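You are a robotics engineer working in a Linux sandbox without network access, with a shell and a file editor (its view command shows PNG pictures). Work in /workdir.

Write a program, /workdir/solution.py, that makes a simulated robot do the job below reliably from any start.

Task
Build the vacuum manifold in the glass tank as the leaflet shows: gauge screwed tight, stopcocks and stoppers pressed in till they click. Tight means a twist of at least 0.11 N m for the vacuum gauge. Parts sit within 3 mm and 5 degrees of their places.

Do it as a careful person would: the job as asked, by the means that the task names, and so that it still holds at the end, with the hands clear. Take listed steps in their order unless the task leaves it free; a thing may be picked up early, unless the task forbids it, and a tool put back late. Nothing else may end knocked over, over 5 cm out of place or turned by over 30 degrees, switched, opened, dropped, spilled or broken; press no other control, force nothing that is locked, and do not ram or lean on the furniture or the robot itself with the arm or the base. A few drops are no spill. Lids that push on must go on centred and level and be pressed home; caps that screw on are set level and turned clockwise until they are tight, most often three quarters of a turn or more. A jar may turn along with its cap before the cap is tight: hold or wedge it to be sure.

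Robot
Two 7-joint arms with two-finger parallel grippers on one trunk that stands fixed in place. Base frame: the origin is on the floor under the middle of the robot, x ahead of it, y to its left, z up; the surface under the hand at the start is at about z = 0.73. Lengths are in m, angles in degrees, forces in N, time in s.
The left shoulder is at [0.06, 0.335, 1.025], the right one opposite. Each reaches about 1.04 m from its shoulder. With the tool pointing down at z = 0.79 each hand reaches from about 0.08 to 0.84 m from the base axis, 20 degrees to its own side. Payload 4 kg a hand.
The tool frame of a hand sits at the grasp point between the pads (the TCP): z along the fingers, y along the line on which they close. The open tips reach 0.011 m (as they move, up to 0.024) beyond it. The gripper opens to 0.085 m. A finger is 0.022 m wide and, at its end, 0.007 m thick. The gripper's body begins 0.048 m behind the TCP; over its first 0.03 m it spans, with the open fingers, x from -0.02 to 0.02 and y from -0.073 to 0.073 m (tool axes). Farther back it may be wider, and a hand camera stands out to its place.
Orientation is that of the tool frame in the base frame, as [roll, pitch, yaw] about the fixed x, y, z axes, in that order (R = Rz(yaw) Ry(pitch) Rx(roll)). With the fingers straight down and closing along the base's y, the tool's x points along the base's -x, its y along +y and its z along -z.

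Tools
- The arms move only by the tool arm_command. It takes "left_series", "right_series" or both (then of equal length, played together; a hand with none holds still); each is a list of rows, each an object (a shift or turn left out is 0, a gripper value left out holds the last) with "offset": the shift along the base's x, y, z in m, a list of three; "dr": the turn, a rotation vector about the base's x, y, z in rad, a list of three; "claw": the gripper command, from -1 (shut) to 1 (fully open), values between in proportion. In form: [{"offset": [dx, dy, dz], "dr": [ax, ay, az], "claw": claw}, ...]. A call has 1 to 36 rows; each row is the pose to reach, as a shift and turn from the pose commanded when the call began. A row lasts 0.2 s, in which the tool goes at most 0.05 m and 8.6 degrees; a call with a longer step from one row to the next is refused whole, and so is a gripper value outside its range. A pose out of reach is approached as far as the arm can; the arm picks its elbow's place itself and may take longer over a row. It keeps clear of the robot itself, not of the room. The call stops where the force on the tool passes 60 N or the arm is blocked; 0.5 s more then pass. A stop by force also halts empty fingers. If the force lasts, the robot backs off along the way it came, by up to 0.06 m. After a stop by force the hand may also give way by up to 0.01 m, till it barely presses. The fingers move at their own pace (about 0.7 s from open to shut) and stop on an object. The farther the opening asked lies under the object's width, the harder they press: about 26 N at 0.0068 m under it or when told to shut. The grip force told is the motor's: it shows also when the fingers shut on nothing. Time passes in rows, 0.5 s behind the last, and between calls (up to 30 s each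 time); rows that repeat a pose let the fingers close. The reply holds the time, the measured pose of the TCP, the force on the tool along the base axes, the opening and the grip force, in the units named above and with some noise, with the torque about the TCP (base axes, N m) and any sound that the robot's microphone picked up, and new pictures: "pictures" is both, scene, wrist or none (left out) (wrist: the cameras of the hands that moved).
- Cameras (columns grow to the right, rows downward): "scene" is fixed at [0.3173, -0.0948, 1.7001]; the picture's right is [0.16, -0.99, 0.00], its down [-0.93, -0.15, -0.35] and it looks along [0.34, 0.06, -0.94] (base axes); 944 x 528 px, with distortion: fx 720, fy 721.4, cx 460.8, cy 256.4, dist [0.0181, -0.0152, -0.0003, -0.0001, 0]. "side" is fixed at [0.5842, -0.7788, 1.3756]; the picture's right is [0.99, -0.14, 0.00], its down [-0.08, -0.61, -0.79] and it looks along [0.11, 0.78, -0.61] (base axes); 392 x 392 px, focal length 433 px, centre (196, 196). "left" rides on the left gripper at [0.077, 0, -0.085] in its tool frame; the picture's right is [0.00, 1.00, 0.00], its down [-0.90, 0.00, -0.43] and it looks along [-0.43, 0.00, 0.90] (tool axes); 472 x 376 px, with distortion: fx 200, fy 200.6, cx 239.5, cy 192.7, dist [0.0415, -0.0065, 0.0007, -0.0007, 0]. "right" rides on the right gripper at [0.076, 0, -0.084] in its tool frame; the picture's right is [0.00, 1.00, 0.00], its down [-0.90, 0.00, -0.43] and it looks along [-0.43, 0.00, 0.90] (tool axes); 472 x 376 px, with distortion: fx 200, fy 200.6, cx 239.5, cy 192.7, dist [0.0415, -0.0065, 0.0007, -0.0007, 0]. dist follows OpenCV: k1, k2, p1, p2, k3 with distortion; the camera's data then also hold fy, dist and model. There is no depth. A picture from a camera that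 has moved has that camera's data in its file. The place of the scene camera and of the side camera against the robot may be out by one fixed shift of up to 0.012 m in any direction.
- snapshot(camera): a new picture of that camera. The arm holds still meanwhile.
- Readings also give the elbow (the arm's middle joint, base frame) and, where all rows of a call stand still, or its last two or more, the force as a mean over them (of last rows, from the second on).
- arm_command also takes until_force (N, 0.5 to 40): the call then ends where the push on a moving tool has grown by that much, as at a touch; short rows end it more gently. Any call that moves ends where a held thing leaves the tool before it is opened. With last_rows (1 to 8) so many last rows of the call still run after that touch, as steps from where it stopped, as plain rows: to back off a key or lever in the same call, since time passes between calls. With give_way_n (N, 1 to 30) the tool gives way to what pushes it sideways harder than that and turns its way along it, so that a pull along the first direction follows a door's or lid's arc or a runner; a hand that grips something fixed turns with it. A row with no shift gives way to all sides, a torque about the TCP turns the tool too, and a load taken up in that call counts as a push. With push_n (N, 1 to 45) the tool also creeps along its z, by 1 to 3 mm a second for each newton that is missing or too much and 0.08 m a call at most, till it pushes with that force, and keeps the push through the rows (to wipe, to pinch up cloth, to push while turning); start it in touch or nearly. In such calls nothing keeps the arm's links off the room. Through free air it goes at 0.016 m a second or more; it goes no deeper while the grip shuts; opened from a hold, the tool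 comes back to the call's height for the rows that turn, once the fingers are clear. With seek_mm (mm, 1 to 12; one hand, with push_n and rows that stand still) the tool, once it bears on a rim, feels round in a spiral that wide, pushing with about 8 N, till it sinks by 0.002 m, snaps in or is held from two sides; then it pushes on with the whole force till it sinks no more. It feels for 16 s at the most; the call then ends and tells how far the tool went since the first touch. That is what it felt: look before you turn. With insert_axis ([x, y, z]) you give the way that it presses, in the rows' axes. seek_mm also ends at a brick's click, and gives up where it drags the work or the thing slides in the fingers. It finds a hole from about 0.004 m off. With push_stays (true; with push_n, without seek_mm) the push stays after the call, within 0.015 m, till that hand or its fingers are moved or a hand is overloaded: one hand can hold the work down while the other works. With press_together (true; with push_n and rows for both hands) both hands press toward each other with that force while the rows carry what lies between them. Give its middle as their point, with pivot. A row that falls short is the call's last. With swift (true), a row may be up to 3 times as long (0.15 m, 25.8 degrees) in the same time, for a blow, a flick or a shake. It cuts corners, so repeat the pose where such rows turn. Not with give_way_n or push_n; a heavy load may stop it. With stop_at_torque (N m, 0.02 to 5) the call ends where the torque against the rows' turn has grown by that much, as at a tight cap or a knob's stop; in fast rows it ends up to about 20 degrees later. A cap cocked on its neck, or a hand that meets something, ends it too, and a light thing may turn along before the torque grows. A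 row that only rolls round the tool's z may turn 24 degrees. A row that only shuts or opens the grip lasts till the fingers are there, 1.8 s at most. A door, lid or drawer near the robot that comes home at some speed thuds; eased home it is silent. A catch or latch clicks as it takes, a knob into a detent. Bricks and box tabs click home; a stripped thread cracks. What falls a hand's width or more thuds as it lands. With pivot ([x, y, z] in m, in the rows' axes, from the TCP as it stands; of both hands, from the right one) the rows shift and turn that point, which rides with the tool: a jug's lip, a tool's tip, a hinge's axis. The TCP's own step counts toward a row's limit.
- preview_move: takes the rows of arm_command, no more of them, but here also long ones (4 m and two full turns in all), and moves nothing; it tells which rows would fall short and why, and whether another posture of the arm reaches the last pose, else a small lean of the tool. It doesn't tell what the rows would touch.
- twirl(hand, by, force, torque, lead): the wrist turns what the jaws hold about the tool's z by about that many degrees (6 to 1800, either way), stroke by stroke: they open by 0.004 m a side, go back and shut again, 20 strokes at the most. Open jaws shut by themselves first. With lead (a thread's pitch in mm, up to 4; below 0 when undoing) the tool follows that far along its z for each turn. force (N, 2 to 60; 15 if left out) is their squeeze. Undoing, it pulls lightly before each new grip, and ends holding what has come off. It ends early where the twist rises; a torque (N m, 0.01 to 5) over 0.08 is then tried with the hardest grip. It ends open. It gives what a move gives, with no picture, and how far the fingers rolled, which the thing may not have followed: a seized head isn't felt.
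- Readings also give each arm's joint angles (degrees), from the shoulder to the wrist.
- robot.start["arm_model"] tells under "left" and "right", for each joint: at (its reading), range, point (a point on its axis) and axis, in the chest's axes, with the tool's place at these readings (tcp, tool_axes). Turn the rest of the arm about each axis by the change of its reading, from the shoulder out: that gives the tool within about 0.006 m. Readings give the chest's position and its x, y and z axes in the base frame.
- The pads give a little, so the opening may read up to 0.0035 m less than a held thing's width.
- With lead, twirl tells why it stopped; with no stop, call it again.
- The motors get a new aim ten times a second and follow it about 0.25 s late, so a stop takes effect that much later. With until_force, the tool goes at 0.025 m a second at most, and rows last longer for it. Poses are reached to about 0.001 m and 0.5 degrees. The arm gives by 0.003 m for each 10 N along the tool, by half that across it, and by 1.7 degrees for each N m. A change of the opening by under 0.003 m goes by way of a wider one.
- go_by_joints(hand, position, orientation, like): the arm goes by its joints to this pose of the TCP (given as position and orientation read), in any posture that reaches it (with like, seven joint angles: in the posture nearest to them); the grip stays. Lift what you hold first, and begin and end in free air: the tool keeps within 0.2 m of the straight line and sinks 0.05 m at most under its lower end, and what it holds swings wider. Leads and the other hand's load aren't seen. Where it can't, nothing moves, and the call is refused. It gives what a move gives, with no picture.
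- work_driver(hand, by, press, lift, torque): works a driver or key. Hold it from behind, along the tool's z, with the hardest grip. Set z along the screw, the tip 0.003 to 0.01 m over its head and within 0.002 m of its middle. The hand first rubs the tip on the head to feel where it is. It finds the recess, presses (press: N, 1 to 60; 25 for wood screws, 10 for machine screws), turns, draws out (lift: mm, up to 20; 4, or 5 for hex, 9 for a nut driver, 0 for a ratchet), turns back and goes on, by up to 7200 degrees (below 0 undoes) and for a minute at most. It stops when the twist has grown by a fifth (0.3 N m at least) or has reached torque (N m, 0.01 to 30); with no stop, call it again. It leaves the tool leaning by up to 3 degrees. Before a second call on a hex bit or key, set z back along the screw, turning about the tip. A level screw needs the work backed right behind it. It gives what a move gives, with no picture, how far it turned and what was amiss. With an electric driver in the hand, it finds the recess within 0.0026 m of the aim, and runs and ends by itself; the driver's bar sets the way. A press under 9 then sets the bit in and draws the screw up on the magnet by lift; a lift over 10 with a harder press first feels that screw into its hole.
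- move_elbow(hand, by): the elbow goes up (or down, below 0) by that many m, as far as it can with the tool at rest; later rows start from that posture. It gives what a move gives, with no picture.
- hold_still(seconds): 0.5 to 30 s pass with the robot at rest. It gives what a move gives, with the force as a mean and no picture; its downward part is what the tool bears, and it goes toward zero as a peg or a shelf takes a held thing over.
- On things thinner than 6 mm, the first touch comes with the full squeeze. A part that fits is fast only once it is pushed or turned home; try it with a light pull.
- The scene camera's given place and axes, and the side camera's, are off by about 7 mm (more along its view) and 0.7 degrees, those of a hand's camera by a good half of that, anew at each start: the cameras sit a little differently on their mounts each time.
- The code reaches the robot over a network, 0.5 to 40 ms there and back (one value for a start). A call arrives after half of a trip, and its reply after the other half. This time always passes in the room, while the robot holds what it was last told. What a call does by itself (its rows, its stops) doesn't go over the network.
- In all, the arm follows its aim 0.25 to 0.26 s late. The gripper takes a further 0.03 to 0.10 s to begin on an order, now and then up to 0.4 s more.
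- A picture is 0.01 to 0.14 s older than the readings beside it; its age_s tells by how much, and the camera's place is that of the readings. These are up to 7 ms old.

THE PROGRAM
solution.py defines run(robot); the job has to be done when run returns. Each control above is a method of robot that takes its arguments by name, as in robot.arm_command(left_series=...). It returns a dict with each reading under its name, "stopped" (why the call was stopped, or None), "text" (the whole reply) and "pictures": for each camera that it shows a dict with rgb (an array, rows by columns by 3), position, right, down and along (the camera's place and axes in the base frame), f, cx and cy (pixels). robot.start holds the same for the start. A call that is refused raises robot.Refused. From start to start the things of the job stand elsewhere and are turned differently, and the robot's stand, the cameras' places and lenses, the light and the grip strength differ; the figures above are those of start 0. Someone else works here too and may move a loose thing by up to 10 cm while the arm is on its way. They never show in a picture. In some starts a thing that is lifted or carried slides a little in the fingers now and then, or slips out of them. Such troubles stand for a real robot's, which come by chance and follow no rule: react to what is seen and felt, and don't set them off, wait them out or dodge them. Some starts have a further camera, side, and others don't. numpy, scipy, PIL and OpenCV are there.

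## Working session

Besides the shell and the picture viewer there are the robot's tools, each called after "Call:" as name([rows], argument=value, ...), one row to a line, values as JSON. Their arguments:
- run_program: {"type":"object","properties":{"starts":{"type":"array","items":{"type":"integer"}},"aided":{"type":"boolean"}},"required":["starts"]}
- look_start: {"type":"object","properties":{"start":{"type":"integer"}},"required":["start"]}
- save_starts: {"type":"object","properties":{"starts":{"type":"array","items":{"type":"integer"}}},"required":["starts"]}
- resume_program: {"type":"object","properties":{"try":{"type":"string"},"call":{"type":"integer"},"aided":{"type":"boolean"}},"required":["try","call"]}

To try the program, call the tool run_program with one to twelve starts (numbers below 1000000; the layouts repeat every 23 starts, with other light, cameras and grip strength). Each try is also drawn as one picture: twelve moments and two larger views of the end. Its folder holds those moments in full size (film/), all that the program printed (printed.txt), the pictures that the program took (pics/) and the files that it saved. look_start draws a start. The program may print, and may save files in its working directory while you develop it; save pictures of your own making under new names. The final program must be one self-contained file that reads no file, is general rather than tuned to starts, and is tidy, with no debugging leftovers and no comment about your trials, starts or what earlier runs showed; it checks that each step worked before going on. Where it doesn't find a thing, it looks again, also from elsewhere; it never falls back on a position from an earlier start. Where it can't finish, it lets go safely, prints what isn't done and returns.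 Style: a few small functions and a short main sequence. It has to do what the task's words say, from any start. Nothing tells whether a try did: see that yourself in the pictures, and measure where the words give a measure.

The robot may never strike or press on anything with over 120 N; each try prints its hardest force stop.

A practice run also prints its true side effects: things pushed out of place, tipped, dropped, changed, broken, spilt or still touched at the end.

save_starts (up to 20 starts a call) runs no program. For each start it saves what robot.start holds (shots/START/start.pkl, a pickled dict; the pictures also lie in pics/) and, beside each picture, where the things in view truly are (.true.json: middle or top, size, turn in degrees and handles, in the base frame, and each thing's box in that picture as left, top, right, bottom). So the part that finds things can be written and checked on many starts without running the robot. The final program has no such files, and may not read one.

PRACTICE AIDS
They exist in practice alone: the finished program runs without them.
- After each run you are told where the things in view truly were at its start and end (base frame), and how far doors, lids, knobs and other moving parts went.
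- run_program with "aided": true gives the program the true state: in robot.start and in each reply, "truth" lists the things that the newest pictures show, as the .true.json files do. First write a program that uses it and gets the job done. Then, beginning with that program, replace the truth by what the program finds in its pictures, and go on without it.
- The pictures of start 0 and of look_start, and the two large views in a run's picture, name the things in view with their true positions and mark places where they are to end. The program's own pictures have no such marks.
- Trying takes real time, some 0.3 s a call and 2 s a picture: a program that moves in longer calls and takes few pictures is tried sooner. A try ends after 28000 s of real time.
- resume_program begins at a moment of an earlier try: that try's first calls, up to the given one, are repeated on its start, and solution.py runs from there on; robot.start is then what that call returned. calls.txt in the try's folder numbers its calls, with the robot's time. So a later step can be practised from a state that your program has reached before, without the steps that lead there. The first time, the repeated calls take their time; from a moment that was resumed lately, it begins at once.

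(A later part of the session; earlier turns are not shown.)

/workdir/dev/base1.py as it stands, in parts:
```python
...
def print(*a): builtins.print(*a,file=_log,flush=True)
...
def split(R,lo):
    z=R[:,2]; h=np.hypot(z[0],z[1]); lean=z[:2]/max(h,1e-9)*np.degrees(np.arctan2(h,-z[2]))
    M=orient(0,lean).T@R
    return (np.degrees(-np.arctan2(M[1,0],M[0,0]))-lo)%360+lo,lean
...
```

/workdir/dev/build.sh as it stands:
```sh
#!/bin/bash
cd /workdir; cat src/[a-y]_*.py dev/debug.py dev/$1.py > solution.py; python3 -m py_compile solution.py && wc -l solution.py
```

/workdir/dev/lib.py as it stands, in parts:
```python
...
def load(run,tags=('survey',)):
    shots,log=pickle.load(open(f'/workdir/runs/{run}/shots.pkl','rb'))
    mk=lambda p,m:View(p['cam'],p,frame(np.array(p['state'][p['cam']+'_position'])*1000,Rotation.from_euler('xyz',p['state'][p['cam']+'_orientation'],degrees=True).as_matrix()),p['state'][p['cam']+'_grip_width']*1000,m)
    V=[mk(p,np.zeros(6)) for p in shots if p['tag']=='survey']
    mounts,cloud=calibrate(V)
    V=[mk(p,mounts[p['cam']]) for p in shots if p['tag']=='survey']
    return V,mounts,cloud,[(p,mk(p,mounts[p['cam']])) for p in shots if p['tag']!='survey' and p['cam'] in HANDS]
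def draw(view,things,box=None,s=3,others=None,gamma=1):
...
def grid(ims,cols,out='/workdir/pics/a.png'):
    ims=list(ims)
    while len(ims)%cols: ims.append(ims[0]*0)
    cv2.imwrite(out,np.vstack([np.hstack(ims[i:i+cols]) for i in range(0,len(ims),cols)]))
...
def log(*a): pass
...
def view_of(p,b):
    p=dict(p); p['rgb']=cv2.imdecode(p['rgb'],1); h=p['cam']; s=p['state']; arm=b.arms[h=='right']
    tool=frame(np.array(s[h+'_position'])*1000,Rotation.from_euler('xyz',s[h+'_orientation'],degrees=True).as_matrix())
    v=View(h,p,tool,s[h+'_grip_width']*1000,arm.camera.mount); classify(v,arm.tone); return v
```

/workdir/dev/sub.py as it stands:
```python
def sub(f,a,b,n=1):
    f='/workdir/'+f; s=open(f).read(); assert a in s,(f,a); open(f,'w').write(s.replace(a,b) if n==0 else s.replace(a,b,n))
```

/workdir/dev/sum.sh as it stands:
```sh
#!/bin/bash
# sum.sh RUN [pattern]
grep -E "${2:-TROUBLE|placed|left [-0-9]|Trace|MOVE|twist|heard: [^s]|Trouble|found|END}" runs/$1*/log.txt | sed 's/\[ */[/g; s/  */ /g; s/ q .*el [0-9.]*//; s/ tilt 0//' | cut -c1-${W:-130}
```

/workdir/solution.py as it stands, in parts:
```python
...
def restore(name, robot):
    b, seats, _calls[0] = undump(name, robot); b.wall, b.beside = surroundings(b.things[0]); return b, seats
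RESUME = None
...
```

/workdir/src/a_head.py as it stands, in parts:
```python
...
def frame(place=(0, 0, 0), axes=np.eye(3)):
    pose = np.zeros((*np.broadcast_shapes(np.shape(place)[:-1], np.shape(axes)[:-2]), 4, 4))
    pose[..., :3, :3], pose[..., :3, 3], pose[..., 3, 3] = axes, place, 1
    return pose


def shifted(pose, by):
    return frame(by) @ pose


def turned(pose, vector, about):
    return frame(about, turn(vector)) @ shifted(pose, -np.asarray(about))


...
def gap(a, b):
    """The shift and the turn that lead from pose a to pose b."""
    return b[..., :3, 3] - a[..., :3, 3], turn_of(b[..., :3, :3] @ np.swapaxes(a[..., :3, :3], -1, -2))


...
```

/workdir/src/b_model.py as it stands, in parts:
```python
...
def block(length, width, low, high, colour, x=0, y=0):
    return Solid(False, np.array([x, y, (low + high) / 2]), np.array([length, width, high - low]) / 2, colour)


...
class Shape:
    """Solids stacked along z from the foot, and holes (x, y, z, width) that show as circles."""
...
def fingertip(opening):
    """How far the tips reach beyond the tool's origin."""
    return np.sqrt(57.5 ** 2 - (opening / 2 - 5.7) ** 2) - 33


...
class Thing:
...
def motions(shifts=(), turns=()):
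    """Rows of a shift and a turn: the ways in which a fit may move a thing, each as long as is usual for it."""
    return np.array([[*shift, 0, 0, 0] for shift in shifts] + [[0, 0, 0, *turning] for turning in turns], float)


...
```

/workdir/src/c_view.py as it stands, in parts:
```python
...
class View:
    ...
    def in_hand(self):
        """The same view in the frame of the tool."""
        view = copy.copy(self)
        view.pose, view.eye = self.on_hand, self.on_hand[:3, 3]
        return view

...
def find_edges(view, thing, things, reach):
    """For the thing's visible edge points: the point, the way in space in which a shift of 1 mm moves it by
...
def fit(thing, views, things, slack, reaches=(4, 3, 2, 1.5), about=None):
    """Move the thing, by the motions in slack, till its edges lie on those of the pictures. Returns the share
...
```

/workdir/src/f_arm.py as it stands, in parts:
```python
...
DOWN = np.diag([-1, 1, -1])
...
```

```bash
cd /workdir; grep -n "doubts" -B22 -A3 src/d_find.py | sed -n 1,50p; W=170 bash dev/sum.sh 032_start1/ 2>/dev/null | head -5; grep -E "TROUBLE|placed|left [-0-9]|Trace|MOVE|heard|found|hold|dab" runs/032_start1/log.txt | sed 's/\[ */[/g; s/  */ /g; s/ q .*el [0-9.]*//; s/ tilt 0//' | cut -c1-150 | sed -n 24,90p
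```

```text
210-    pixels = view.pixels(middle) + lattice(span, span)
211-    pixels = pixels[view.sees(pixels)]
212-    red = sample(view.classes, pixels)[:, CLASSES.index('red')] / 255 if len(pixels) else np.zeros(0)
213-    if red.sum() < 20:
214-        return 0, np.inf
215-    rays, angles, centres = view.rays(pixels), np.arange(-60, 61, 5), []
216-    for spin in frame(axes=turn(np.outer(angles, Z))):
217-        *body, lever = Thing('stopcock', stopcock.pose @ spin).hits(view.eye, rays, stopcock.shape.solids)
218-        shown = lever < np.min(body, 0)
219-        centres.append(pixels[shown].mean(0) if 0.5 < shown.sum() / red.sum() < 2 else (1e3, 1e3))
220-    offsets = np.array(centres) - red @ pixels / red.sum()
221-    best = np.clip(np.argmin(norm(offsets)), 1, len(angles) - 2)
222-    slope = (offsets[best + 1] - offsets[best - 1]) / 10
223-    if norm(offsets[best]) > 2 or norm(slope) > 1:
224-        return 0, np.inf
225-    return angles[best] - offsets[best] @ slope / (slope @ slope), 0.3 / norm(slope)
226-
227-
228-def follow_lever(thing, views):
229-    """Turn a stopcock about its axis to where the views show its lever. Returns whether they do so clearly."""
230-    if thing.kind != 'stopcock':
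231-        return True
232:    angles, doubts = np.transpose([(0, 12), *[lever_turn(thing, view) for view in views]])
233:    thing.pose = thing.pose @ frame(axes=turn(Z * np.average(angles, weights=doubts ** -2)))
234:    return np.sum(doubts ** -2) > 2.5 ** -2
[56 94] MOVE rack [572.5 334.3 770.5] 0 left 0.8 lean 0 open 36 36 to seat
[68 138] hold rack 0.72 change 2.2 [-1.7 0.1 0.8] [-0. -1.2 0. ] T[1.5 -0.5 1. ] dyaw -0.0
[72 149] dab 0 [-0.6 0.8 -5.9] [0.1 -0.2 0.1]
[75 157] left -0.9 off [0.8 -0.2] 0
[78 160] placed rack 0.61 True [1.1 -0.5 0. ] [0. 0. -0.3] T[0.8 -0.2 -0.5] dyaw -0.2
[79 160] MOVE tube [727. 372.6 771. ] 0 left 7.1 lean 0 open 38 21 to seat
[89 178] hold tube 0.53 change 13.2 [-13. -0.1 -0.5] [0. -10.3 0. ] T[0.1 5.7 0.8] tilt 1
[91 180] hold kept tube 0.52 T[-0.4 5.9 1.6] tilt 11
[97 187] dab 0 [3.7 1.4 -1.2] [-0.5 -0.1 -0.2]
[102 193] dab 1 [1.2 0.7 0.2] [-0.2 0. 0.1]
[107 198] dab 2 [0.9 -0.9 0.3] [-0.1 0.3 0.3]
[112 204] dab 3 [1.3 0.5 -0.5] [0.1 -0.1 -0.2]
[117 209] dab 4 [-0.4 -0.5 0.9] [-0. -0.1 -0.2]
[121 213] dab 5 [1. -0.2 0. ] [-0. -0.1 -0.2]
[125 217] dab 6 [-0.2 0.8 0.8] [0.1 -0.1 -0.2]
[125 217] left 33.8 off [0.6 0. ] 0
[126 219] TROUBLE the tube did not go in
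[128 220] hold tube 0.41 change 13.7 [9.7 0.1 8.5] [-0. 8.9 -0. ] T?
[128 220] TROUBLE the tank was not where it had been
[141 235] found tank [685.6 150.5 778. ] 0 0.46 [0.5 0.8 0. ] T[0.4 0.5 0. ] dyaw -0.1
[141 235] found stopcock [804.5 149.2 746.5] 0 0.63 [0.1 -0.2 0. ] T[1.2 0.4 -0.5] dyaw -0.7
[144 244] hold tube 0.33 change 3.2 [3.2 0. 0. ] [-0. 0.1 -0. ] T?
[146 246] hold tube 0.34 change 3.1 [-3.1 0. -0.1] [0. -0.1 -0. ] T?
[152 253] dab 0 [0.4 -0.6 -4.5] [-0.1 -0.1 0.1]
[154 255] left 26.0 off [-0. -1.] 0
[155 258] TROUBLE the tube did not go in
[157 259] hold kept tube 0.28 T?
[159 260] hold kept tube 0.29 T?
[165 268] dab 0 [1.4 0.8 -5.1] [-0.3 -0.1 -0.4]
[167 270] left 26.3 off [-1. -0.8] 0
[168 272] TROUBLE the tube did not go in
[170 277] hold kept tube 0.24 T?
[172 279] hold tube 0.39 change 10.3 [6. 0. 7.7] [-0. 4.5 0. ] T?
[178 286] dab 0 [-1.6 -0.4 -4.1] [-0.2 0.2 0. ]
[180 289] left -2.7 off [1.1 -0.6] 0
[182 292] TROUBLE the tube did not go in
[197 304] found tube [726.8 373.5 771. ] 0 0.75 [-1.5 1.8 0. ] T[1.2 -0.5 0. ]
[197 304] found tube [724.7 407.7 771. ] 0 0.71 [0.1 -0.8 0. ] T[0.3 0.3 0. ]
[197 304] found tube [729.6 336.8 771. ] 0 0.71 [0.1 0.1 0. ] T[0.4 0.2 0. ]
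[198 304] MOVE tube [726.8 373.5 771. ] 0 left 7.1 lean 0 open 38 21 to seat
[211 330] hold tube 0.53 change 14.1 [-13.2 -0.1 3.3] [0. -10.4 -0. ] T[-0.1 5.3 4.3] tilt 1
[213 331] hold kept tube 0.48 T[0.1 5.5 5.8] tilt 10
[218 338] dab 0 [0. -0.3 -3.7] [-0.1 0. -0.2]
[220 340] left 27.5 off [-0.1 0.5] 0
[221 342] TROUBLE the tube did not go in
[223 343] hold tube 0.51 change 3.8 [-3.7 -0.1 -0.8] [0. -0.6 -0. ] T[0.2 6.8 5.2] tilt 7
[225 344] hold kept tube 0.56 T[0.2 6.7 5. ] tilt 7
[229 350] dab 0 [0.4 -0.3 -2.5] [-0.1 0.1 -0.1]
[231 352] left 27.8 off [0.1 -1.1] 0
[232 354] TROUBLE the tube did not go in
[234 355] hold kept tube 0.56 T[-0.3 4.6 4.7] tilt 4
[236 357] hold kept tube 0.52 T[-0.1 5.1 4.5] tilt 4
[242 364] dab 0 [0.6 0.2 -3.6] [-0.2 0. -0.1]
[244 366] left 28.1 off [0.2 0.2] 0
[245 368] TROUBLE the tube did not go in
[247 369] hold kept tube 0.51 T[0.4 4.5 5.3] tilt 5
[249 371] hold kept tube 0.54 T[-0.3 4.9 5.3] tilt 5
[252 375] dab 0 [-1.1 -0.8 -4.2] [0.2 -0.2 -0.4]
[254 377] left 28.0 off [-0.1 0.7] 0
[255 379] TROUBLE the tube did not go in
[257 385] hold tube 0.54 change 5.7 [5.6 0.1 -0. ] [-0. 4.2 0. ] T[-0. -1.5 3.9] tilt 4
[259 386] hold kept tube 0.65 T[0.5 -1.8 4.3] tilt 1
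[263 392] dab 0 [-1. 0.1 -3.6] [-0.4 0.1 -0. ]
[265 397] left -1.8 off [0.5 -0.7] 0
[267 400] TROUBLE the tube did not go in
[282 411] found tube [726.3 369.3 771. ] 0 0.74 [-0.8 -2.5 0. ] T[0.7 0.7 0. ]
[282 411] found tube [729.7 333.8 771. ] 0 0.46 [0.1 -3. 0. ] T[1.3 -0.8 0. ]
```

```bash
cd /workdir; python3 - <<'E'
import sys; sys.path.insert(0,'dev')
from sub import sub
sub('src/d_find.py',"np.transpose([(0, 12), *[lever","np.transpose([(0.0, 12.0), *[lever")
E
sed -n '/^\[79 /,/^\[97 /p' runs/032_start1/log.txt | cut -c1-170 | sed 's/  */ /g'; cat dev/v.py; cat src/c_view.py
```

```text
[79 160] MOVE tube [727. 372.6 771. ] 0 left 7.1 lean 0 open 38 21 to seat
[80 165] l arm 12 p [725.6 373.8 862.3] w 37.7 F [0.3, -0.7, 1.1] Mz 0.03 q [ 0 58 10 44 -9 77 93] el 1.24
[81 165] snap 23 left
[81 165] seen * tube 0.85 was 0.79 [ 0.2 -0.3 0. ] 0.0 T[0.8 0.7 0. ] tilt 0
[82 167] l arm 4 p [727. 371.2 833.7] w 37.7 F [-0.1, 0.1, -0.4] Mz -0.01
[83 168] l arm 2 p [727.4 373.2 835. ] w 37.7 F [-0.1, -1.3, -0.6] Mz -0.01
[84 169] l arm 4 until_force=4 p [727.8 371.3 824.4] w 37.7 F [1.0, 0.9, -0.1] Mz -0.01
[85 170] l arm 2 p [727.6 372.2 824.3] w 37.7 F [-0.3, 1.1, -0.7] Mz 0.01
[86 171] l arm 1 p [727.6 372.2 824.4] w 15.8 F [0.5, 0.3, -0.2] Mz 0.0
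[87 172] l arm 5 p [725.7 372.6 868.4] w 15.8 F [0.0, -0.4, -0.3] Mz -0.02
[88 178] l arm 25 p [688.2 220.7 928.7] w 15.8 F [0.1, -0.3, -0.1] Mz 0.01 q [ 24 54 42 49 -33 85 -82] el 1.27
[89 178] snap 24 left
[89 178] hold tube 0.53 change 13.2 [-13. -0.1 -0.5] [ 0. -10.3 0. ] T[0.1 5.7 0.8] tilt 1
[89 178] seen * rack 0.52 was 0.7 [ 0.5 -0.9 0. ] -0.6 T[ 1.5 0.2 -0.5] tilt 0 dyaw 0.1
[90 180] l arm 4 p [688.6 219.7 914.2] w 15.8 F [-1.9, -2.2, 6.8] Mz -0.04
[91 180] snap 25 left
[91 180] hold kept tube 0.52 T[-0.4 5.9 1.6] tilt 11
[91 180] seen * rack 0.49 was 0.7 [0.5 0.2 0. ] 0.6 T[ 1. 0. -0.5] tilt 0 dyaw -0.5
[92 181] l arm 4 p [687.6 202.6 897.4] w 15.8 F [-3.8, -16.0, 22.8] Mz 0.13
[92 181] aim tube [688. 221.9 746. ] 0
[93 183] l arm 4 p [690. 217.7 892.3] w 15.1 F [-4.1, -16.7, 35.1] Mz 0.06
[94 184] l arm 3 p [690. 218.5 889.1] w 15.1 F [-3.6, -18.0, 44.4] Mz 0.04
[95 185] l arm 2 p [689.7 214.9 877.3] w 15.1 F [3.0, -20.8, 37.0] Mz -0.07
[96 186] l arm 2 p [689.6 215.6 877.5] w 15.1 F [4.7, -24.4, 31.4] Mz -0.13
[97 187] l arm 6 until_force=2.5 p [689.1 215.8 878.1] w 15.1 F [-1.6, -0.7, 2.9] Mz 0.02 stopped in row 5 (left hand): the force on the tool changed 
from lib import *
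run=sys.argv[1]; shots,_=pickle.load(open(glob.glob(f'/workdir/runs/{run}*/shots.pkl')[0],'rb'))
s=float(os.environ.get('S',1.3)); ims=[]
for i in map(int,sys.argv[2:]):
    p=shots[i]; im=cv2.imdecode(p['rgb'],1)[...,::-1].copy(); h=p['cam']
    print(i,h,p['state'].get(h+'_position'),p['state'].get(h+'_orientation'))
    if 'BOX' in os.environ:
        x0,y0,x1,y1=map(int,os.environ['BOX'].split(',')); im=im[y0:y1,x0:x1]
    im=cv2.resize(im,None,fx=s,fy=s,interpolation=cv2.INTER_CUBIC); cv2.putText(im,str(i),(5,20),0,0.7,(0,0,255),2); ims.append(im)
grid(ims,int(os.environ.get('C',2)))

# ---------------------------------------------------------------- pictures

class View:
    """A picture from a hand's camera with the lens's distortion taken out."""

    def __init__(self, hand, picture, tool, opening, mount):
        lens = np.array([[picture['f'], 0, picture['cx'] - 0.5],
                         [0, picture.get('fy', picture['f']), picture['cy'] - 0.5], [0, 0, 1]])
        size = picture['rgb'].shape[1::-1]
        maps = cv2.initUndistortRectifyMap(lens, np.array(picture.get('dist', [0] * 5), float), None, lens, size,
                                           cv2.CV_32FC1)
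        self.rgb = cv2.remap(picture['rgb'], *maps, cv2.INTER_CUBIC, borderMode=cv2.BORDER_REPLICATE)
        self.valid = (maps[0] > 1) & (maps[0] < size[0] - 2) & (maps[1] > 1) & (maps[1] < size[1] - 2)
        self.hand, self.lens, self.smooth = hand, lens, cv2.GaussianBlur(np.float32(self.rgb), (0, 0), 0.5)
        axes = Rotation.from_matrix(np.column_stack([picture[k] for k in ('right', 'down', 'along')])).as_matrix()
        self.given, self.tool = frame(np.array(picture['position']) * 1000, axes), tool
        self.remount(mount)
        self.valid &= ~self.fingers(tool, opening)

    def fingers(self, tool, opening):
        """The pixels that the hand itself may cover."""
        tip, half = fingertip(opening), opening / 2
        pad = [(11, half, tip), (11, half + 8, tip), (-11, half, tip), (11, half, tip - 38), (11, half + 14, tip - 25)]
        links = [(12, half + 1, tip - 36), (14, half + 24, tip - 28), (14, 80, -48), (14, 80, -80), (20, 9, -62)]
        palm = [(20, 0, -48), (20, 40, -48), (20, 40, -80), (20, 0, -80)]
        mask = np.zeros(self.valid.shape, np.uint8)
        for corners, side in itertools.product((pad, links, palm), (-1, 1)):
            pixels = self.pixels(apply(tool, np.multiply(corners, [1, side, 1])))
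            cv2.fillConvexPoly(mask, cv2.convexHull(np.int32(pixels)), 1)
        return cv2.dilate(mask, np.ones((5, 5))) > 0

    def remount(self, mount):
        self.mount, self.pose = mount, self.given @ frame(mount[:3], turn(mount[3:]))
        self.eye, self.on_hand = self.pose[:3, 3], inv(self.tool) @ self.pose

    def in_hand(self):
        """The same view in the frame of the tool."""
        view = copy.copy(self)
        view.pose, view.eye = self.on_hand, self.on_hand[:3, 3]
        return view

    def shows(self, points, things):
        return self.sees(self.pixels(points)) & ~hidden(self.eye, points, things)

    def pixels(self, points, pose=None):
        seen = local(self.pose if pose is None else pose, points) @ self.lens.T
        return seen[..., :2] / np.maximum(seen[..., 2:], 1)

    def bearings(self, pixels):
        return unit(np.c_[pixels, np.ones(len(pixels))] @ inv(self.lens).T)

    def rays(self, pixels):
        return self.bearings(pixels) @ self.pose[:3, :3].T

    def sees(self, pixels):
        column, row = np.moveaxis(np.rint(np.clip(pixels, 0, np.array(self.valid.shape[::-1]) - 1)).astype(int), -1, 0)
        return self.valid[row, column]

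    def worth(self, points, distance, pose=None):
        """How well the camera, here or at the given poses, sees each point: 1 from within that distance."""
        far = norm(local(self.pose if pose is None else pose, points))
        return self.sees(self.pixels(points, pose)) * np.minimum(distance / far, 1) ** 3


def sample(image, pixels):
    rows = np.float32(pixels).reshape(len(pixels), -1, 2)
    return cv2.remap(image, rows, None, cv2.INTER_LINEAR).reshape(pixels.shape[:-1] + image.shape[2:])


def find_edges(view, thing, things, reach):
    """For the thing's visible edge points: the point, the way in space in which a shift of 1 mm moves it by
    the most pixels across its edge, how many pixels off the picture has that edge, and how strong it is."""
    points, along = thing.shape.outline(local(thing.pose, view.eye))
    points, along = apply(thing.pose, points), along @ thing.pose[:3, :3].T
    keep = view.shows(points, [thing] + [t for t in things if t is not thing])
    points, along = points[keep], along[keep]
    if not len(points):
        return np.zeros((0, 8))
    pixels = view.pixels(points)
    across = unit(view.pixels(points + along * 0.1) - pixels)[:, ::-1] * [1, -1]
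    gain = np.sum((view.pixels(points[:, None] + np.eye(3) * 0.1) - pixels[:, None]) * across[:, None], -1) * 10
    steps = np.arange(-reach - 1, reach + 1.1, 0.5)
    profile = sample(view.smooth, pixels[:, None] + across[:, None] * steps[:, None])
    slope, steps = norm(profile[:, 2:] - profile[:, :-2]), steps[1:-1]
    before, here, after = slope[:, :-2], slope[:, 1:-1], slope[:, 2:]
    peaks = here * (here >= before) * (here > after)
    best = np.arange(len(points)), np.argmax(peaks * np.exp(-(steps[1:-1] / reach) ** 2), 1)
    between = (after - before)[best] / np.maximum((2 * here - before - after)[best], 1e-3) / 4
    return np.c_[points, gain, steps[1:-1][best[1]] + np.clip(between, -0.3, 0.3), peaks[best]]


def slopes_of(rows, about):
    """How many pixels each edge point moves for a shift along, and a turn about, x, y and z."""
    return np.c_[rows[:, 3:6], np.radians(np.cross(rows[:, :3] - about, rows[:, 3:6]))]


def best_step(slopes, rows, reach, moved=0):
    """The step that best closes the offsets of the edges, strays aside, and how well each edge then agrees."""
    off, strength, step = rows[:, 6], np.minimum(rows[:, 7] / 20, 1), np.zeros(slopes.shape[1])
    for width in (reach, reach / 2, reach / 3):
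        weights = strength ** 2 / (1 + ((off - slopes @ step) / width) ** 2) ** 2
        step = np.linalg.solve(slopes.T * weights @ slopes + np.eye(len(step)), slopes.T @ (weights * off) - moved)
    return step, strength * (np.abs(off - slopes @ step) < 0.8)


def fit(thing, views, things, slack, reaches=(4, 3, 2, 1.5), about=None):
    """Move the thing, by the motions in slack, till its edges lie on those of the pictures. Returns the share
    of its edges that the pictures show, lengthwise or crosswise, whichever is less."""
    about, moved = thing.middle if about is None else about, 0
    for reach in reaches:
        rows = np.concatenate([find_edges(view, thing, things, reach) for view in views])
        if len(rows) < 12:
            return 0
        step, agreement = best_step(slopes_of(rows, about) @ slack.T, rows, reach, moved)
        shift, turning = np.split(step @ slack, 2)
        thing.pose, moved, about = shifted(turned(thing.pose, turning, about), shift), moved + step, about + shift
    across = (unit(rows[:, 3:6]) @ thing.pose[:3, :2]) ** 2
    return agreement.mean() if thing.shape.small else min((agreement @ across + 5 * agreement.mean()) / (across.sum(0) + 5))


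def best_fit(thing, starts, views, things, about=None):
    """A copy of the thing, fitted from the best of these pairs of a pose and a slack; a far move counts against one."""
    options = [Thing(thing.kind, pose) for pose, _ in starts]
    for option, (_, slack) in zip(options, starts):
        option.score = fit(option, views, things, slack, about=about)
    return max(options, key=lambda option: option.score - 0.02 * min(norm(option.skin - thing.skin).max(), 6))


def nearest_views(views, point, things, count):
    return sorted((v for v in views if v.shows(point[None], things)[0]), key=lambda v: norm(v.eye - point))[:count]


def refine(views, things):
    """Fit the places of the things and the mounts of the cameras, all at once, to the views."""
    usual, slacks = np.array([2, 2, 2, 0.2, 0.2, 0.2]), [slack_of(thing) for thing in things]
    cuts = np.cumsum([6, 6] + [len(slack) for slack in slacks])
    for reach in (3, 2, 1.5, 1.5):
        rows, slopes = [], []
        for i, thing in enumerate(things):
            for view in nearest_views(views, thing.middle, [t for t in things if t is not thing], 10):
                rows.append(find_edges(view, thing, things, reach))
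                slopes.append(np.zeros((len(rows[-1]), cuts[-1])))
                parts, axes = np.split(slopes[-1], cuts, 1), np.kron(np.eye(2), view.pose[:3, :3])
                parts[list(HANDS).index(view.hand)][:] = -slopes_of(rows[-1], view.eye) @ axes * usual
                parts[2 + i][:] = slopes_of(rows[-1], thing.middle) @ slacks[i].T
        steps = np.split(best_step(np.concatenate(slopes), np.concatenate(rows), reach)[0], cuts)
        for view in views:
            view.remount(view.mount + steps[list(HANDS).index(view.hand)] * usual)
        for thing, slack, step in zip(things, slacks, steps[2:]):
            thing.pose = shifted(turned(thing.pose, (step @ slack)[3:], thing.middle), (step @ slack)[:3])


def matches(views):
    """Features that two views share: the views' numbers, the two bearings and how exact they are."""
    sift = cv2.SIFT_create(contrastThreshold=0.015, enable_precise_upscale=True)
    found = [sift.detectAndCompute(cv2.cvtColor(v.rgb, cv2.COLOR_RGB2GRAY), np.uint8(v.valid)) for v in views]
    rows = []
    for i, j in itertools.combinations(range(len(views)), 2):
        for best, second in cv2.BFMatcher().knnMatch(found[i][1], found[j][1], k=2):
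            if best.distance < 0.75 * second.distance:
                a, b = found[i][0][best.queryIdx], found[j][0][best.trainIdx]
                rows.append((i, j, *views[i].bearings([a.pt])[0], *views[j].bearings([b.pt])[0],
                             norm([1.4, a.size / 4, b.size / 4]) / views[i].lens[0, 0]))
    rows = np.array(rows)
    return rows[:, 0].astype(int), rows[:, 1].astype(int), rows[:, 2:5], rows[:, 5:8], rows[:, 8]


def calibrate(views):
    """Work out how each camera truly sits on its hand. Returns the places of the features that tell it."""
    i, j, a, b, blur = matches(views)

    def rays(mounts):
        for view in views:
            view.remount(dict(zip(HANDS, mounts.reshape(2, 6)))[view.hand])
        poses = np.array([view.pose for view in views])
        return (poses[i, :3, 3], poses[j, :3, 3] - poses[i, :3, 3],
                np.einsum('nij,nj->ni', poses[i, :3, :3], a), np.einsum('nij,nj->ni', poses[j, :3, :3], b))

    def misses(mounts):
        _, base, one, two = rays(mounts)
        first, second = np.cross(unit(base), one), np.cross(unit(base), two)
        return np.sum(first * two, 1) / np.sqrt(np.sum(first ** 2 + second ** 2, 1) / 2 + 1e-9) / blur

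    mounts, usual = np.zeros(12), np.tile([6, 6, 6, 0.6, 0.6, 0.6], 2)
    for gate in (15, 3, 0.8):
        good = np.abs(misses(mounts)) < gate
        mounts = least_squares(lambda m: np.r_[misses(m)[good], 0.2 * m / usual], mounts, loss='cauchy',
                               f_scale=gate / 4, x_scale=usual).x
    eye, base, one, two = rays(mounts)
    normal = np.cross(one, two)
    far = np.sum(np.cross(base, two) * normal, 1) / np.maximum(norm(normal) ** 2, 1e-9)
    return (eye + one * far[:, None])[good & (far > 50) & (norm(normal) > 0.15)]
```

```bash
cd /workdir/dev; S=2.2 BOX=90,60,390,376 python3 v.py 032_start1/ 24 25 2>&1 | tail -3 || true; ls ../runs/032_start1 | head -30 | tr '\n' ' '
```

```text
    run=sys.argv[1]; shots,_=pickle.load(open(glob.glob(f'/workdir/runs/{run}*/shots.pkl')[0],'rb'))
                                              ~~~~~~~~~~~~~~~~~~~~~~~~~~~~~~~~~~~~~~~~~~~~^^^
IndexError: list index out of range
calls.txt ck_197.gz ck_315.gz ck_336.gz ck_360.gz ck_384.gz ck_405.gz ck_428.gz ck_451.gz ck_530.gz ck_535.gz ck_55.gz ck_669.gz ck_78.gz film film.png log.txt pics printed.txt shots.pkl solution.py 
```

```bash
cd /workdir/dev; cat >> lib.py <<'E'
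def rdir(run): return sorted(glob.glob(f'/workdir/runs/{run}*'),key=len)[0]
def shots_of(run): return pickle.load(open(rdir(run)+'/shots.pkl','rb'))[0]
def bench_at(run,call):
    class R: start=None
    return restore(f'{rdir(run)}/ck_{call}.gz',R)
E
sed -i "s#shots,_=pickle.load(open(glob.glob(f'/workdir/runs/{run}\*/shots.pkl')\[0\],'rb'))#shots=shots_of(run)#" v.py
cat > sum.sh <<'E'
#!/bin/bash
# sum.sh RUN [pattern]
d=/workdir/runs/$1; [ -d $d ] || d=$(ls -d /workdir/runs/$1* | head -1)
grep -E "${2:-TROUBLE|placed|left [-0-9]|Trace|MOVE|twist|heard: [^s]|Trouble|found|END}" $d/log.txt | sed 's/\[ */[/g; s/  */ /g; s/ q .*el [0-9.]*//; s/ tilt 0//' | cut -c1-${W:-130}
E
cat > lg.sh <<'E'
#!/bin/bash
# lg.sh RUN FROMCALL TOCALL [drop pattern]
d=/workdir/runs/$1; [ -d $d ] || d=$(ls -d /workdir/runs/$1* | head -1)
awk -v a=$2 -v b=$3 '{n=substr($1,2)+0} n>=a && n<=b' $d/log.txt | grep -Ev "${4:-^$}" | sed 's/\[ */[/g; s/  */ /g; s/ q .*el [0-9.]*//; s/ tilt 0//' | cut -c1-${W:-150}
E
cat > res.sh <<'E'
#!/bin/bash
# res.sh RUN CALL: build for resuming
d=/workdir/runs/$1; [ -d $d ] || d=$(ls -d /workdir/runs/$1* | head -1)
cd /workdir; bash dev/build.sh ${3:-m2}; sed -i "s#^RESUME = None#RESUME = '$d/ck_$2.gz'#" solution.py; grep "^RESUME" solution.py
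E
S=2.2 BOX=90,60,390,376 python3 v.py 032_start1 24 25
```

```text
24 left [0.6882, 0.2207, 0.9287] [180.0, 0.0, 88.3]
25 left [0.6886, 0.2197, 0.9142] [-179.8, -10.5, 88.4]
```

View /workdir/pics/a.png

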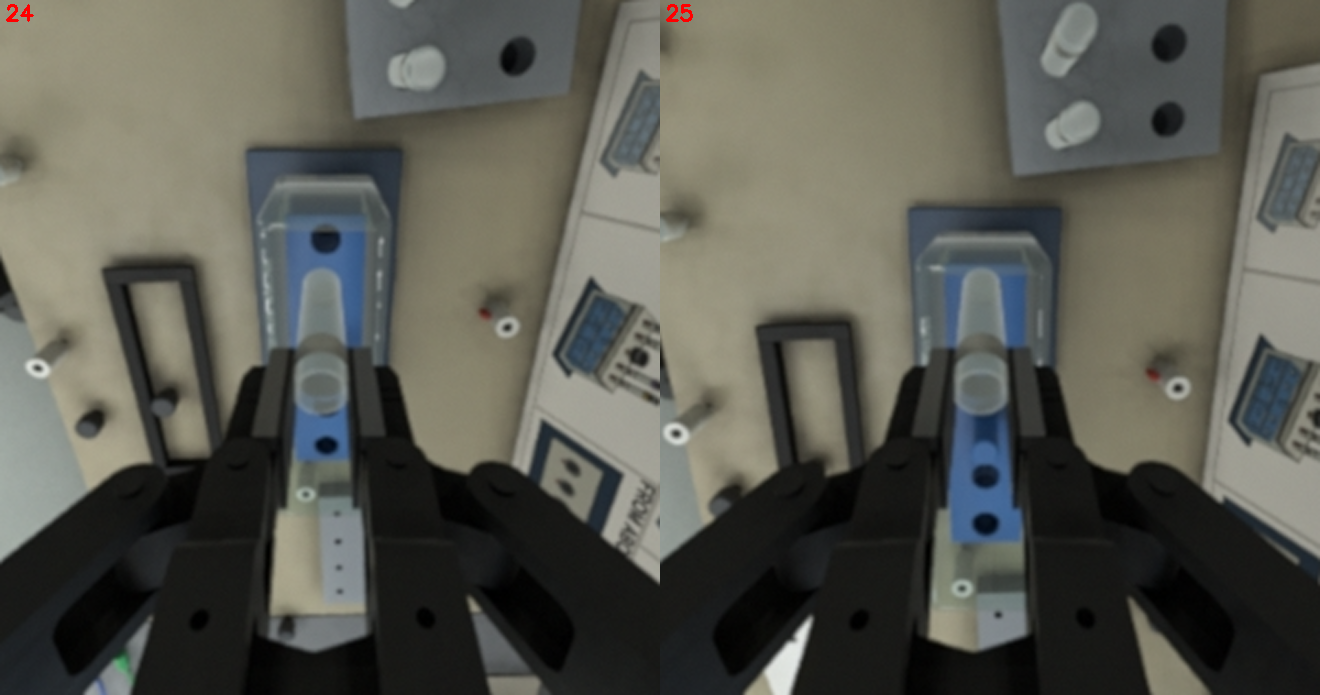

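```bash
cd /workdir/dev; cat ../src/b_model.py | sed -n 1,270p
```

```text
# ---------------------------------------------------------------- shapes of the parts

Solid = namedtuple('Solid', 'round middle half colour')
CLEAR = ('glass', 'tube')
DIRECTIONS = unit(heading(np.arange(300) * 137.5) + Z * np.tan(np.arcsin(np.linspace(-0.997, 0.997, 300)))[:, None])


def rod(width, low, high, colour):
    return Solid(True, Z * (low + high) / 2, np.array([width, width, high - low]) / 2, colour)


def block(length, width, low, high, colour, x=0, y=0):
    return Solid(False, np.array([x, y, (low + high) / 2]), np.array([length, width, high - low]) / 2, colour)


def walls(length, width, thick, low, high, colour):
    return [part for s in (-1, 1) for part in (
        block(length, thick, low, high, colour, y=s * (width - thick) / 2),
        block(thick, width, low, high, colour, x=s * (length - thick) / 2))]


def distance_to(solid, points):
    out = np.abs(points - solid.middle)
    if solid.round:
        out = np.stack([norm(out[..., :2]), out[..., 2]], -1) - solid.half[1:]
    else:
        out = out - solid.half
    return norm(np.maximum(out, 0)) + np.minimum(out.max(-1), 0)


def ray_hit(solid, origin, rays):
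    """How far along each ray it enters the solid; infinite for a miss."""
    o, d = origin - solid.middle, np.where(np.abs(rays) < 1e-9, 1e-9, rays)
    enter, leave = (-np.sign(d) * solid.half - o) / d, (np.sign(d) * solid.half - o) / d
    enter, leave = enter.max(-1), leave.min(-1)
    if solid.round:
        a, b = np.sum(d[:, :2] ** 2, -1), d[:, :2] @ o[:2]
        root = np.sqrt(np.maximum(b * b - a * (o[:2] @ o[:2] - solid.half[0] ** 2), 0))
        enter, leave = np.maximum(enter, (-b - root) / a), np.minimum(leave, (-b + root) / a)
    return np.where((enter < leave) & (enter > 0), enter, np.inf)


def ring(radius, step):
    return heading(np.linspace(0, 360, max(8, int(6.3 * radius / step)), endpoint=False))


def edges_of(solid, step):
    """Rows of a point on an edge and the outward normals of the two faces that meet there."""
    if solid.round:
        return [(solid.middle + out * solid.half + Z * s * solid.half, out, Z * s)
                for s in (-1, 1) for out in ring(solid.half[0], step)]
    rows = []
    for (a, b, along), s, t in itertools.product(((X, Y, Z), (Y, Z, X), (Z, X, Y)), (-1, 1), (-1, 1)):
        for u in spread(-1, 1, step / (solid.half @ along))[1:-1]:
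            rows.append((solid.middle + (s * a + t * b + u * along) * solid.half, s * a, t * b))
    return rows


def skin_of(solid, step):
    """Rows of a point on the surface and the outward normal there."""
    if solid.round:
        sides = [(solid.middle + (out + Z * u) * solid.half, out) for out in ring(solid.half[0], step)
                 for u in spread(-1, 1, step / solid.half[2])]
        return sides + [(solid.middle + (out * r + Z * s) * solid.half, Z * s) for s in (-1, 1)
                        for r in spread(0, 1, step / solid.half[0])[1:] for out in ring(r * solid.half[0], step)]
    cells = lattice(*[spread(-1, 1, step / half) for half in solid.half])
    return [(solid.middle + cell * solid.half, out) for out in np.r_[np.eye(3), -np.eye(3)]
            for cell in cells[cells @ out > 0.999]]


class Shape:
    """Solids stacked along z from the foot, and holes (x, y, z, width) that show as circles."""

    def __init__(self, solids, holes=()):
        self.solids, self.holes = solids, np.reshape(holes, (-1, 4))
        self.opaque = [s for s in solids if s.colour not in CLEAR]
        self.height = max(s.middle[2] + s.half[2] for s in solids)
        self.middle = Z * self.height / 2
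        self.radius = max(norm(np.abs(s.middle - self.middle) + s.half * [1, not s.round, 1]) for s in solids)
        self.small = self.radius < 50
        drawn = [s for s in solids if s.colour != 'glass']
        point, a, b = np.moveaxis([row for s in drawn for row in edges_of(s, 2 if self.small else 5)], 1, 0)
        real = self.outside(point + (a - b) * 0.2, drawn) & self.outside(point + (b - a) * 0.2, drawn)
        rims = [(hole[:3] + out * hole[3] / 2, np.cross(Z, out)) for hole in self.holes for out in ring(hole[3] / 2, 3)]
        self.edges = np.concatenate([np.stack([point, np.cross(a, b)], 1)[real], np.reshape(rims, (-1, 2, 3))])
        rows = [(s.colour, *row) for s in solids for row in skin_of(s, 2.5 if self.small else 4)]
        colours, point, out = map(np.array, zip(*rows))
        bare = self.outside(point + out * 0.2, solids)
        self.skin, self.normals, self.colours = point[bare], out[bare], colours[bare]
        telling = ~np.isin(self.colours, ('glass', 'frit'))
        for hole in self.holes:
            telling &= (norm(self.skin[:, :2] - hole[:2]) > hole[3] / 2 + 0.5) | (self.skin[:, 2] < hole[2] - 0.1)
        some = np.random.default_rng(0).permutation(np.flatnonzero(telling))[:300]
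        self.patches, self.patch_normals, self.patch_colours = self.skin[some], self.normals[some], self.colours[some]

    @staticmethod
    def outside(points, solids):
        return np.all([distance_to(s, points) > 0 for s in solids], 0)

    def facing(self):
        """For each of DIRECTIONS, how much of each patch shows from there."""
        return np.array([np.maximum(self.patch_normals @ way, 0) * ~hidden(way * 400, self.patches, [Thing('', frame(), self)])
                         for way in DIRECTIONS])

    def outline(self, eye):
        """Points and directions of the edges, with the flanks of round solids as seen from the eye."""
        side = unit(np.cross(Z, eye))
        flanks = [(s.middle + (side * sign + Z * u) * s.half, Z) for s in self.solids if s.round
                  for sign in (-1, 1) for u in spread(-1, 1, 2 / s.half[2])[1:-1]]
        return np.moveaxis(np.concatenate([self.edges, np.reshape(flanks, (-1, 2, 3))]), 1, 0)


def cartridge(colour):
    return Shape([rod(5.6, 0, 10, 'tube'), rod(16, 10, 27, 'frit'), rod(16, 27, 61.5, 'tube'),
                  rod(19.4, 61.5, 70, colour)], [(0, 0, 70, 12.6)])


PORTS = (-73, -40, 40, 73)
STAND_ROW = (-54, -18, 18, 54)
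STANDS = {'tube stand': 3.5, 'parts stand': 6.7}
CARTRIDGES = ('orange', 'green', 'purple', 'yellow')
SHAPES = {
    'tank': Shape([block(220, 96, 0, 4, 'navy'), *walls(190, 60, 7, 4, 96, 'glass')]),
    'rack': Shape([block(173, 43, 0, 46, 'blue'), rod(14, 46, 81, 'blue')], [(x, 0, 46, 16.7) for x in PORTS]),
    'gasket': Shape([*walls(190, 60, 10.5, 6, 11, 'dark'), *walls(175, 45, 3, 0, 6, 'dark')]),
    'cover': Shape([block(190, 60, 5, 18, 'white'), block(167, 37, 0, 5, 'white')],
                   [(x, 0, 18, 6) for x in (0, *PORTS)]),
    'tube stand': Shape([block(148.5, 112, 0, 27, 'grey')], [(x, y, 27, 17) for y in (-28, 28) for x in STAND_ROW]),
    'parts stand': Shape([block(148.5, 111, 0, 15, 'grey')],
                         [(x, y, 15, d) for y, d in ((-4.2, 12.6), (-39.2, 6)) for x in STAND_ROW] + [(0, 38, 15, 6)]),
    'tube': Shape([rod(16, 0, 75, 'tube')]),
    'gauge': Shape([rod(5.6, 0, 8, 'brass'), rod(13.2, 8, 20, 'brass'), rod(32, 20, 23.3, 'dark'),
                    rod(37.7, 23.3, 39.6, 'dark'), rod(33.8, 39.6, 40, 'white')]),
    'stopcock': Shape([rod(5.6, 0, 9, 'white'), rod(14.5, 9, 33, 'white'), block(3.5, 7, 12.3, 22.2, 'red', y=-9.2)],
                      [(0, 0, 33, 6.6)]),
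    'stopper': Shape([rod(11.6, 0, 7, 'dark'), rod(17.8, 7, 19, 'dark')]),
    **{colour: cartridge(colour) for colour in CARTRIDGES},
}


class Hull:
    """A shape that is only ever in the way: its solids and points on them."""
    small, holes = False, ()

    def __init__(self, solids, steps):
        self.solids = self.opaque = solids
        skin = np.array([point for s, step in zip(solids, steps) for point, _ in skin_of(s, step)])
        self.skin = np.unique(skin[np.min([distance_to(s, skin) for s in solids], 0) > -0.1].round(1), axis=0)
        self.middle = (self.skin.min(0) + self.skin.max(0)) / 2
        self.radius = norm(self.skin - self.middle).max()


def fingertip(opening):
    """How far the tips reach beyond the tool's origin."""
    return np.sqrt(57.5 ** 2 - (opening / 2 - 5.7) ** 2) - 33


@functools.cache
def hand_shape(opening):
    tip = fingertip(opening)
    fingers = [block(width, thick, tip - 38, tip - back, 'hand', y=side * (opening + thick) / 2)
               for width, thick, back in ((22, 7.5, 0), (16, 13, 7), (28, 22, 30)) for side in (-1, 1)]
    body = [block(40, opening + 66, tip - 60, tip - 36, 'hand'), block(40, max(128, opening + 62), -101, tip - 55, 'hand'),
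            block(24, 40, -120, -79, 'hand', x=-47), block(39, 30, -115, -80, 'hand', x=81.5),
            block(88, 92, -166, -141, 'hand', x=44), rod(76, -141, -95, 'hand'), rod(94, -360, -141, 'hand')]
    return Hull(fingers + body, [4] * 6 + [8] + [10] * 3 + [14, 14, 20])


class Thing:
    def __init__(self, kind, pose, shape=None):
        self.kind, self.pose, self.shape = kind, pose, shape or SHAPES[kind]
        self.score, self.exact, self.base = 1, True, None

    @property
    def skin(self):
        return apply(self.pose, self.shape.skin)

    @property
    def middle(self):
        return apply(self.pose, self.shape.middle)

    def hits(self, eye, rays, solids):
        """For each of these solids, how far from the eye each ray enters it."""
        eye, rays = local(self.pose, eye), rays @ self.pose[:3, :3]
        return np.reshape([ray_hit(s, eye, rays) for s in solids], (len(solids), len(rays)))


def hidden(eye, points, things):
    """Which of the points the things hide from the eye."""
    rays, far = unit(points - eye), norm(points - eye)
    result = np.zeros(len(points), bool)
    for thing in things:
        near = norm(np.cross(rays, thing.middle - eye)) < thing.shape.radius
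        if near.any():
            result[near] |= (thing.hits(eye, rays[near], thing.shape.opaque) < far[near] - 0.7).any(0)
    return result


MARKS = {'gauge': [('white', Z * 40, 32), ('dark', Z * 30, 36), ('brass', Z * 11, 12)],
         'stopcock': [('white', Z * 25, 13), ('red', [0, -10, 17], 7)],
         'stopper': [('dark', Z * 12, 18)], 'tube': [('tube', Z * 37, 18)],
         **{colour: [(colour, Z * 66, 16)] for colour in CARTRIDGES}}
TABLE = 730


def spins(kind, step=15):
    """The turns about its own axis at which a part looks different."""
    return frame(axes=turn(np.outer(range(0, 360 if kind == 'stopcock' else 1, step), Z)))


def set_down(kind, axes):
    return frame(Z * -(SHAPES[kind].skin @ axes[2]).min(), axes)


@functools.cache
def resting_poses(kind):
    """The ways in which a small part can rest on a level surface at z = 0."""
    poses = [set_down(kind, turn(X * lean) @ spin[:3, :3]) for lean in (0, 180) for spin in spins(kind)]
    rolls = (70, 125, 180, 235, 290) if kind == 'stopcock' else (0,)
    for lean, roll, angle in itertools.product((65, 90) if kind == 'gauge' else (90,), rolls, range(0, 360, 15)):
        poses.append(set_down(kind, turn(Z * angle) @ turn(X * lean) @ turn(Z * roll)))
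    return poses


def homes(stand, kind, play=10):
    """The poses, in the stand's frame, in which such a part can stand in its holes with at most this play."""
    skin, poses = SHAPES[kind].skin, []
    for x, y, top, width in stand.shape.holes if stand.kind in STANDS else ():
        out = norm(skin[:, :2]) * 2
        stem = skin[out > width, 2].min(initial=top)
        if stem > 3 and width - out[skin[:, 2] < stem].max() < play:
            poses.append(frame((x, y, max(top - stem, STANDS[stand.kind]))))
    return poses


def family(kind):
    return 'cartridge' if kind in CARTRIDGES else kind


def support(point, things):
    """The height of the surface under a point."""
    falls = [t.hits(point + Z * 5, -Z[None], t.shape.opaque).min(initial=np.inf) for t in things
             if not t.shape.small and t.kind != 'leaflet']
    return max(TABLE, point[2] + 5 - min(falls, default=np.inf))


def overlap(a, b):
    """Whether a takes up room that b has, leaving aside b's holes."""
    if norm(a.middle - b.middle) > a.shape.radius + b.shape.radius:
        return False
    points = local(b.pose, apply(a.pose, a.shape.skin - a.shape.normals * 2))
    inside = np.min([distance_to(s, points) for s in b.shape.solids], 0) < 0
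    for hole in b.shape.holes[:0 if b.shape.small else None]:
        inside &= norm(points[:, :2] - hole[:2]) > hole[3] / 2 + 1
    return inside.mean() > 0.06


def motions(shifts=(), turns=()):
    """Rows of a shift and a turn: the ways in which a fit may move a thing, each as long as is usual for it."""
    return np.array([[*shift, 0, 0, 0] for shift in shifts] + [[0, 0, 0, *turning] for turning in turns], float)


def slack_of(thing):
    """The motions of a thing that rests where it is."""
    axis = thing.pose[:3, 2]
    if abs(axis[2]) > 0.99:
        return motions([X * 10, Y * 10], [axis * 15 * (not thing.shape.small)])
    return motions([X * 10, Y * 10, Z], [Z * 20, np.cross(Z, axis) * 8, axis * 15 * (thing.kind == 'stopcock')])
```

```bash
cd /workdir/dev; cat > t40.py <<'E'
from lib import *
run='032_start1'; b,seats=bench_at(run,78); S=shots_of(run); ims=[]
for i in (24,25):
    v=view_of(S[i],b); vh=v.in_hand()
    hold=frame((0,0,824.4-733.5),DOWN); t=Thing('tube',hold)
    print([ (x['name'],x['centre'],x['tilt']) for x in S[i]['state']['truth'] if 'tube' in x['name']][:4])
    rows=find_edges(vh,t,[],2); print(len(rows), (np.abs(rows[:,6])<0.8).mean(), np.minimum(rows[:,7]/20,1).mean())
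    ims.append(draw(vh,[t],(190,150,290,260),5))
    up=-Z
    tight=motions([X*.3,Y*.15,up*.3],[Y]); t2=Thing('tube',hold); print(fit(t2,[vh],[],tight,about=Z*(fingertip(16)-6)),gap(hold,t2.pose))
    t3=Thing('tube',shifted(turned(hold,Y*-10.3,Z*(fingertip(16)-6)),-X*1)); ims.append(draw(vh,[t3],(190,150,290,260),5))
grid(ims,2)
E
python3 t40.py
```

```text
[('collecting tube', [0.725, 0.408, 0.771], 0), ('collecting tube', [0.688, 0.22, 0.876], 1), ('collecting tube', [0.73, 0.337, 0.771], 0), ('collecting tube', [0.733, 0.301, 0.771], 0)]
85 0.3764705882352941 0.7318479176128613
0.315680836495899 (array([-1.44,  0.03, -0.03]), array([ 0.  , -1.08,  0.  ]))
[('collecting tube', [0.725, 0.408, 0.771], 0), ('collecting tube', [0.688, 0.229, 0.862], 11), ('collecting tube', [0.73, 0.337, 0.771], 0), ('collecting tube', [0.733, 0.301, 0.771], 0)]
82 0.14634146341463414 0.8193925382160558
0.15273590487677874 (array([-1.04, -0.01, -0.06]), array([ 0.  , -0.75,  0.  ]))
```

View /workdir/pics/a.png

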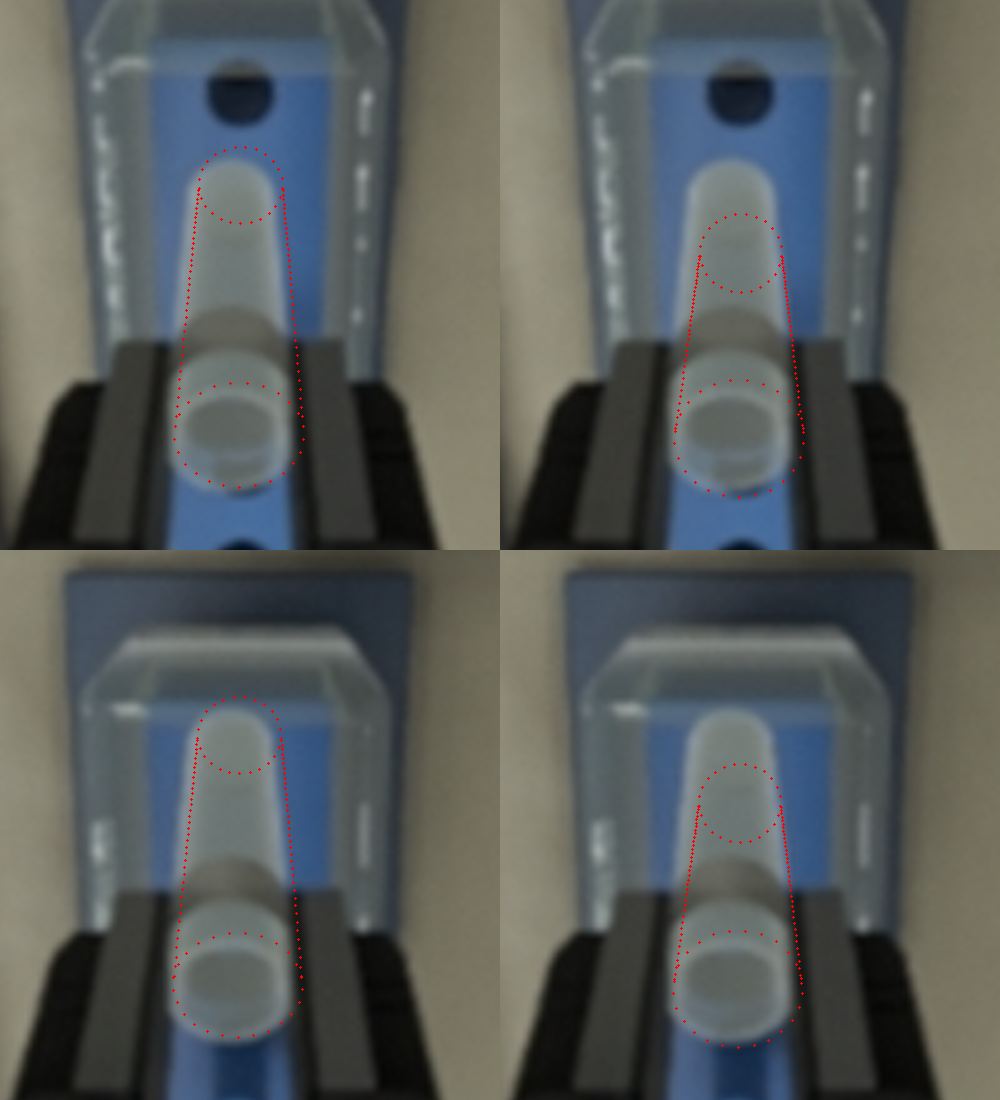

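```bash
cd /workdir/dev; cat > t41.py <<'E'
from lib import *
ims=[]
for run in ('032_start1','032_start9'):
  S=shots_of(run); b,seats=bench_at(run,sorted(int(f.split('ck_')[1][:-3]) for f in glob.glob(rdir(run)+'/ck_*'))[0]) if glob.glob(rdir(run)+'/ck_*') else (None,None)
  for i in (0,):
    V=[view_of(S[j],b) for j in range(i,i+6)]; v=V[0].in_hand(); print([x.mount for x in V[:1]], [S[j]['state'][S[j]['cam']+'_grip_width'] for j in range(i,i+6)])
    v.rgb=np.uint8(np.mean([x.rgb for x in V],0)); tip=fingertip(85)
    sh=Shape([block(22,7.5,tip-38,tip,'dark',y=s*(85+7.5)/2) for s in (-1,1)])
    t=Thing('f',frame(),sh)
    ims+= [draw(v,[t],(110,195,210,305),5,gamma=0.6),draw(v,[t],(270,195,370,305),5,gamma=0.6)]
grid(ims,2)
E
python3 t41.py
```

```text
[array([ 1.69, -2.23,  0.7 , -0.27,  0.18,  0.23])] [0.0854, 0.0854, 0.0854, 0.0854, 0.0854, 0.0854]
[array([-0.69,  2.36, -3.06, -0.3 , -0.46,  0.14])] [0.085, 0.085, 0.085, 0.085, 0.085, 0.085]
```

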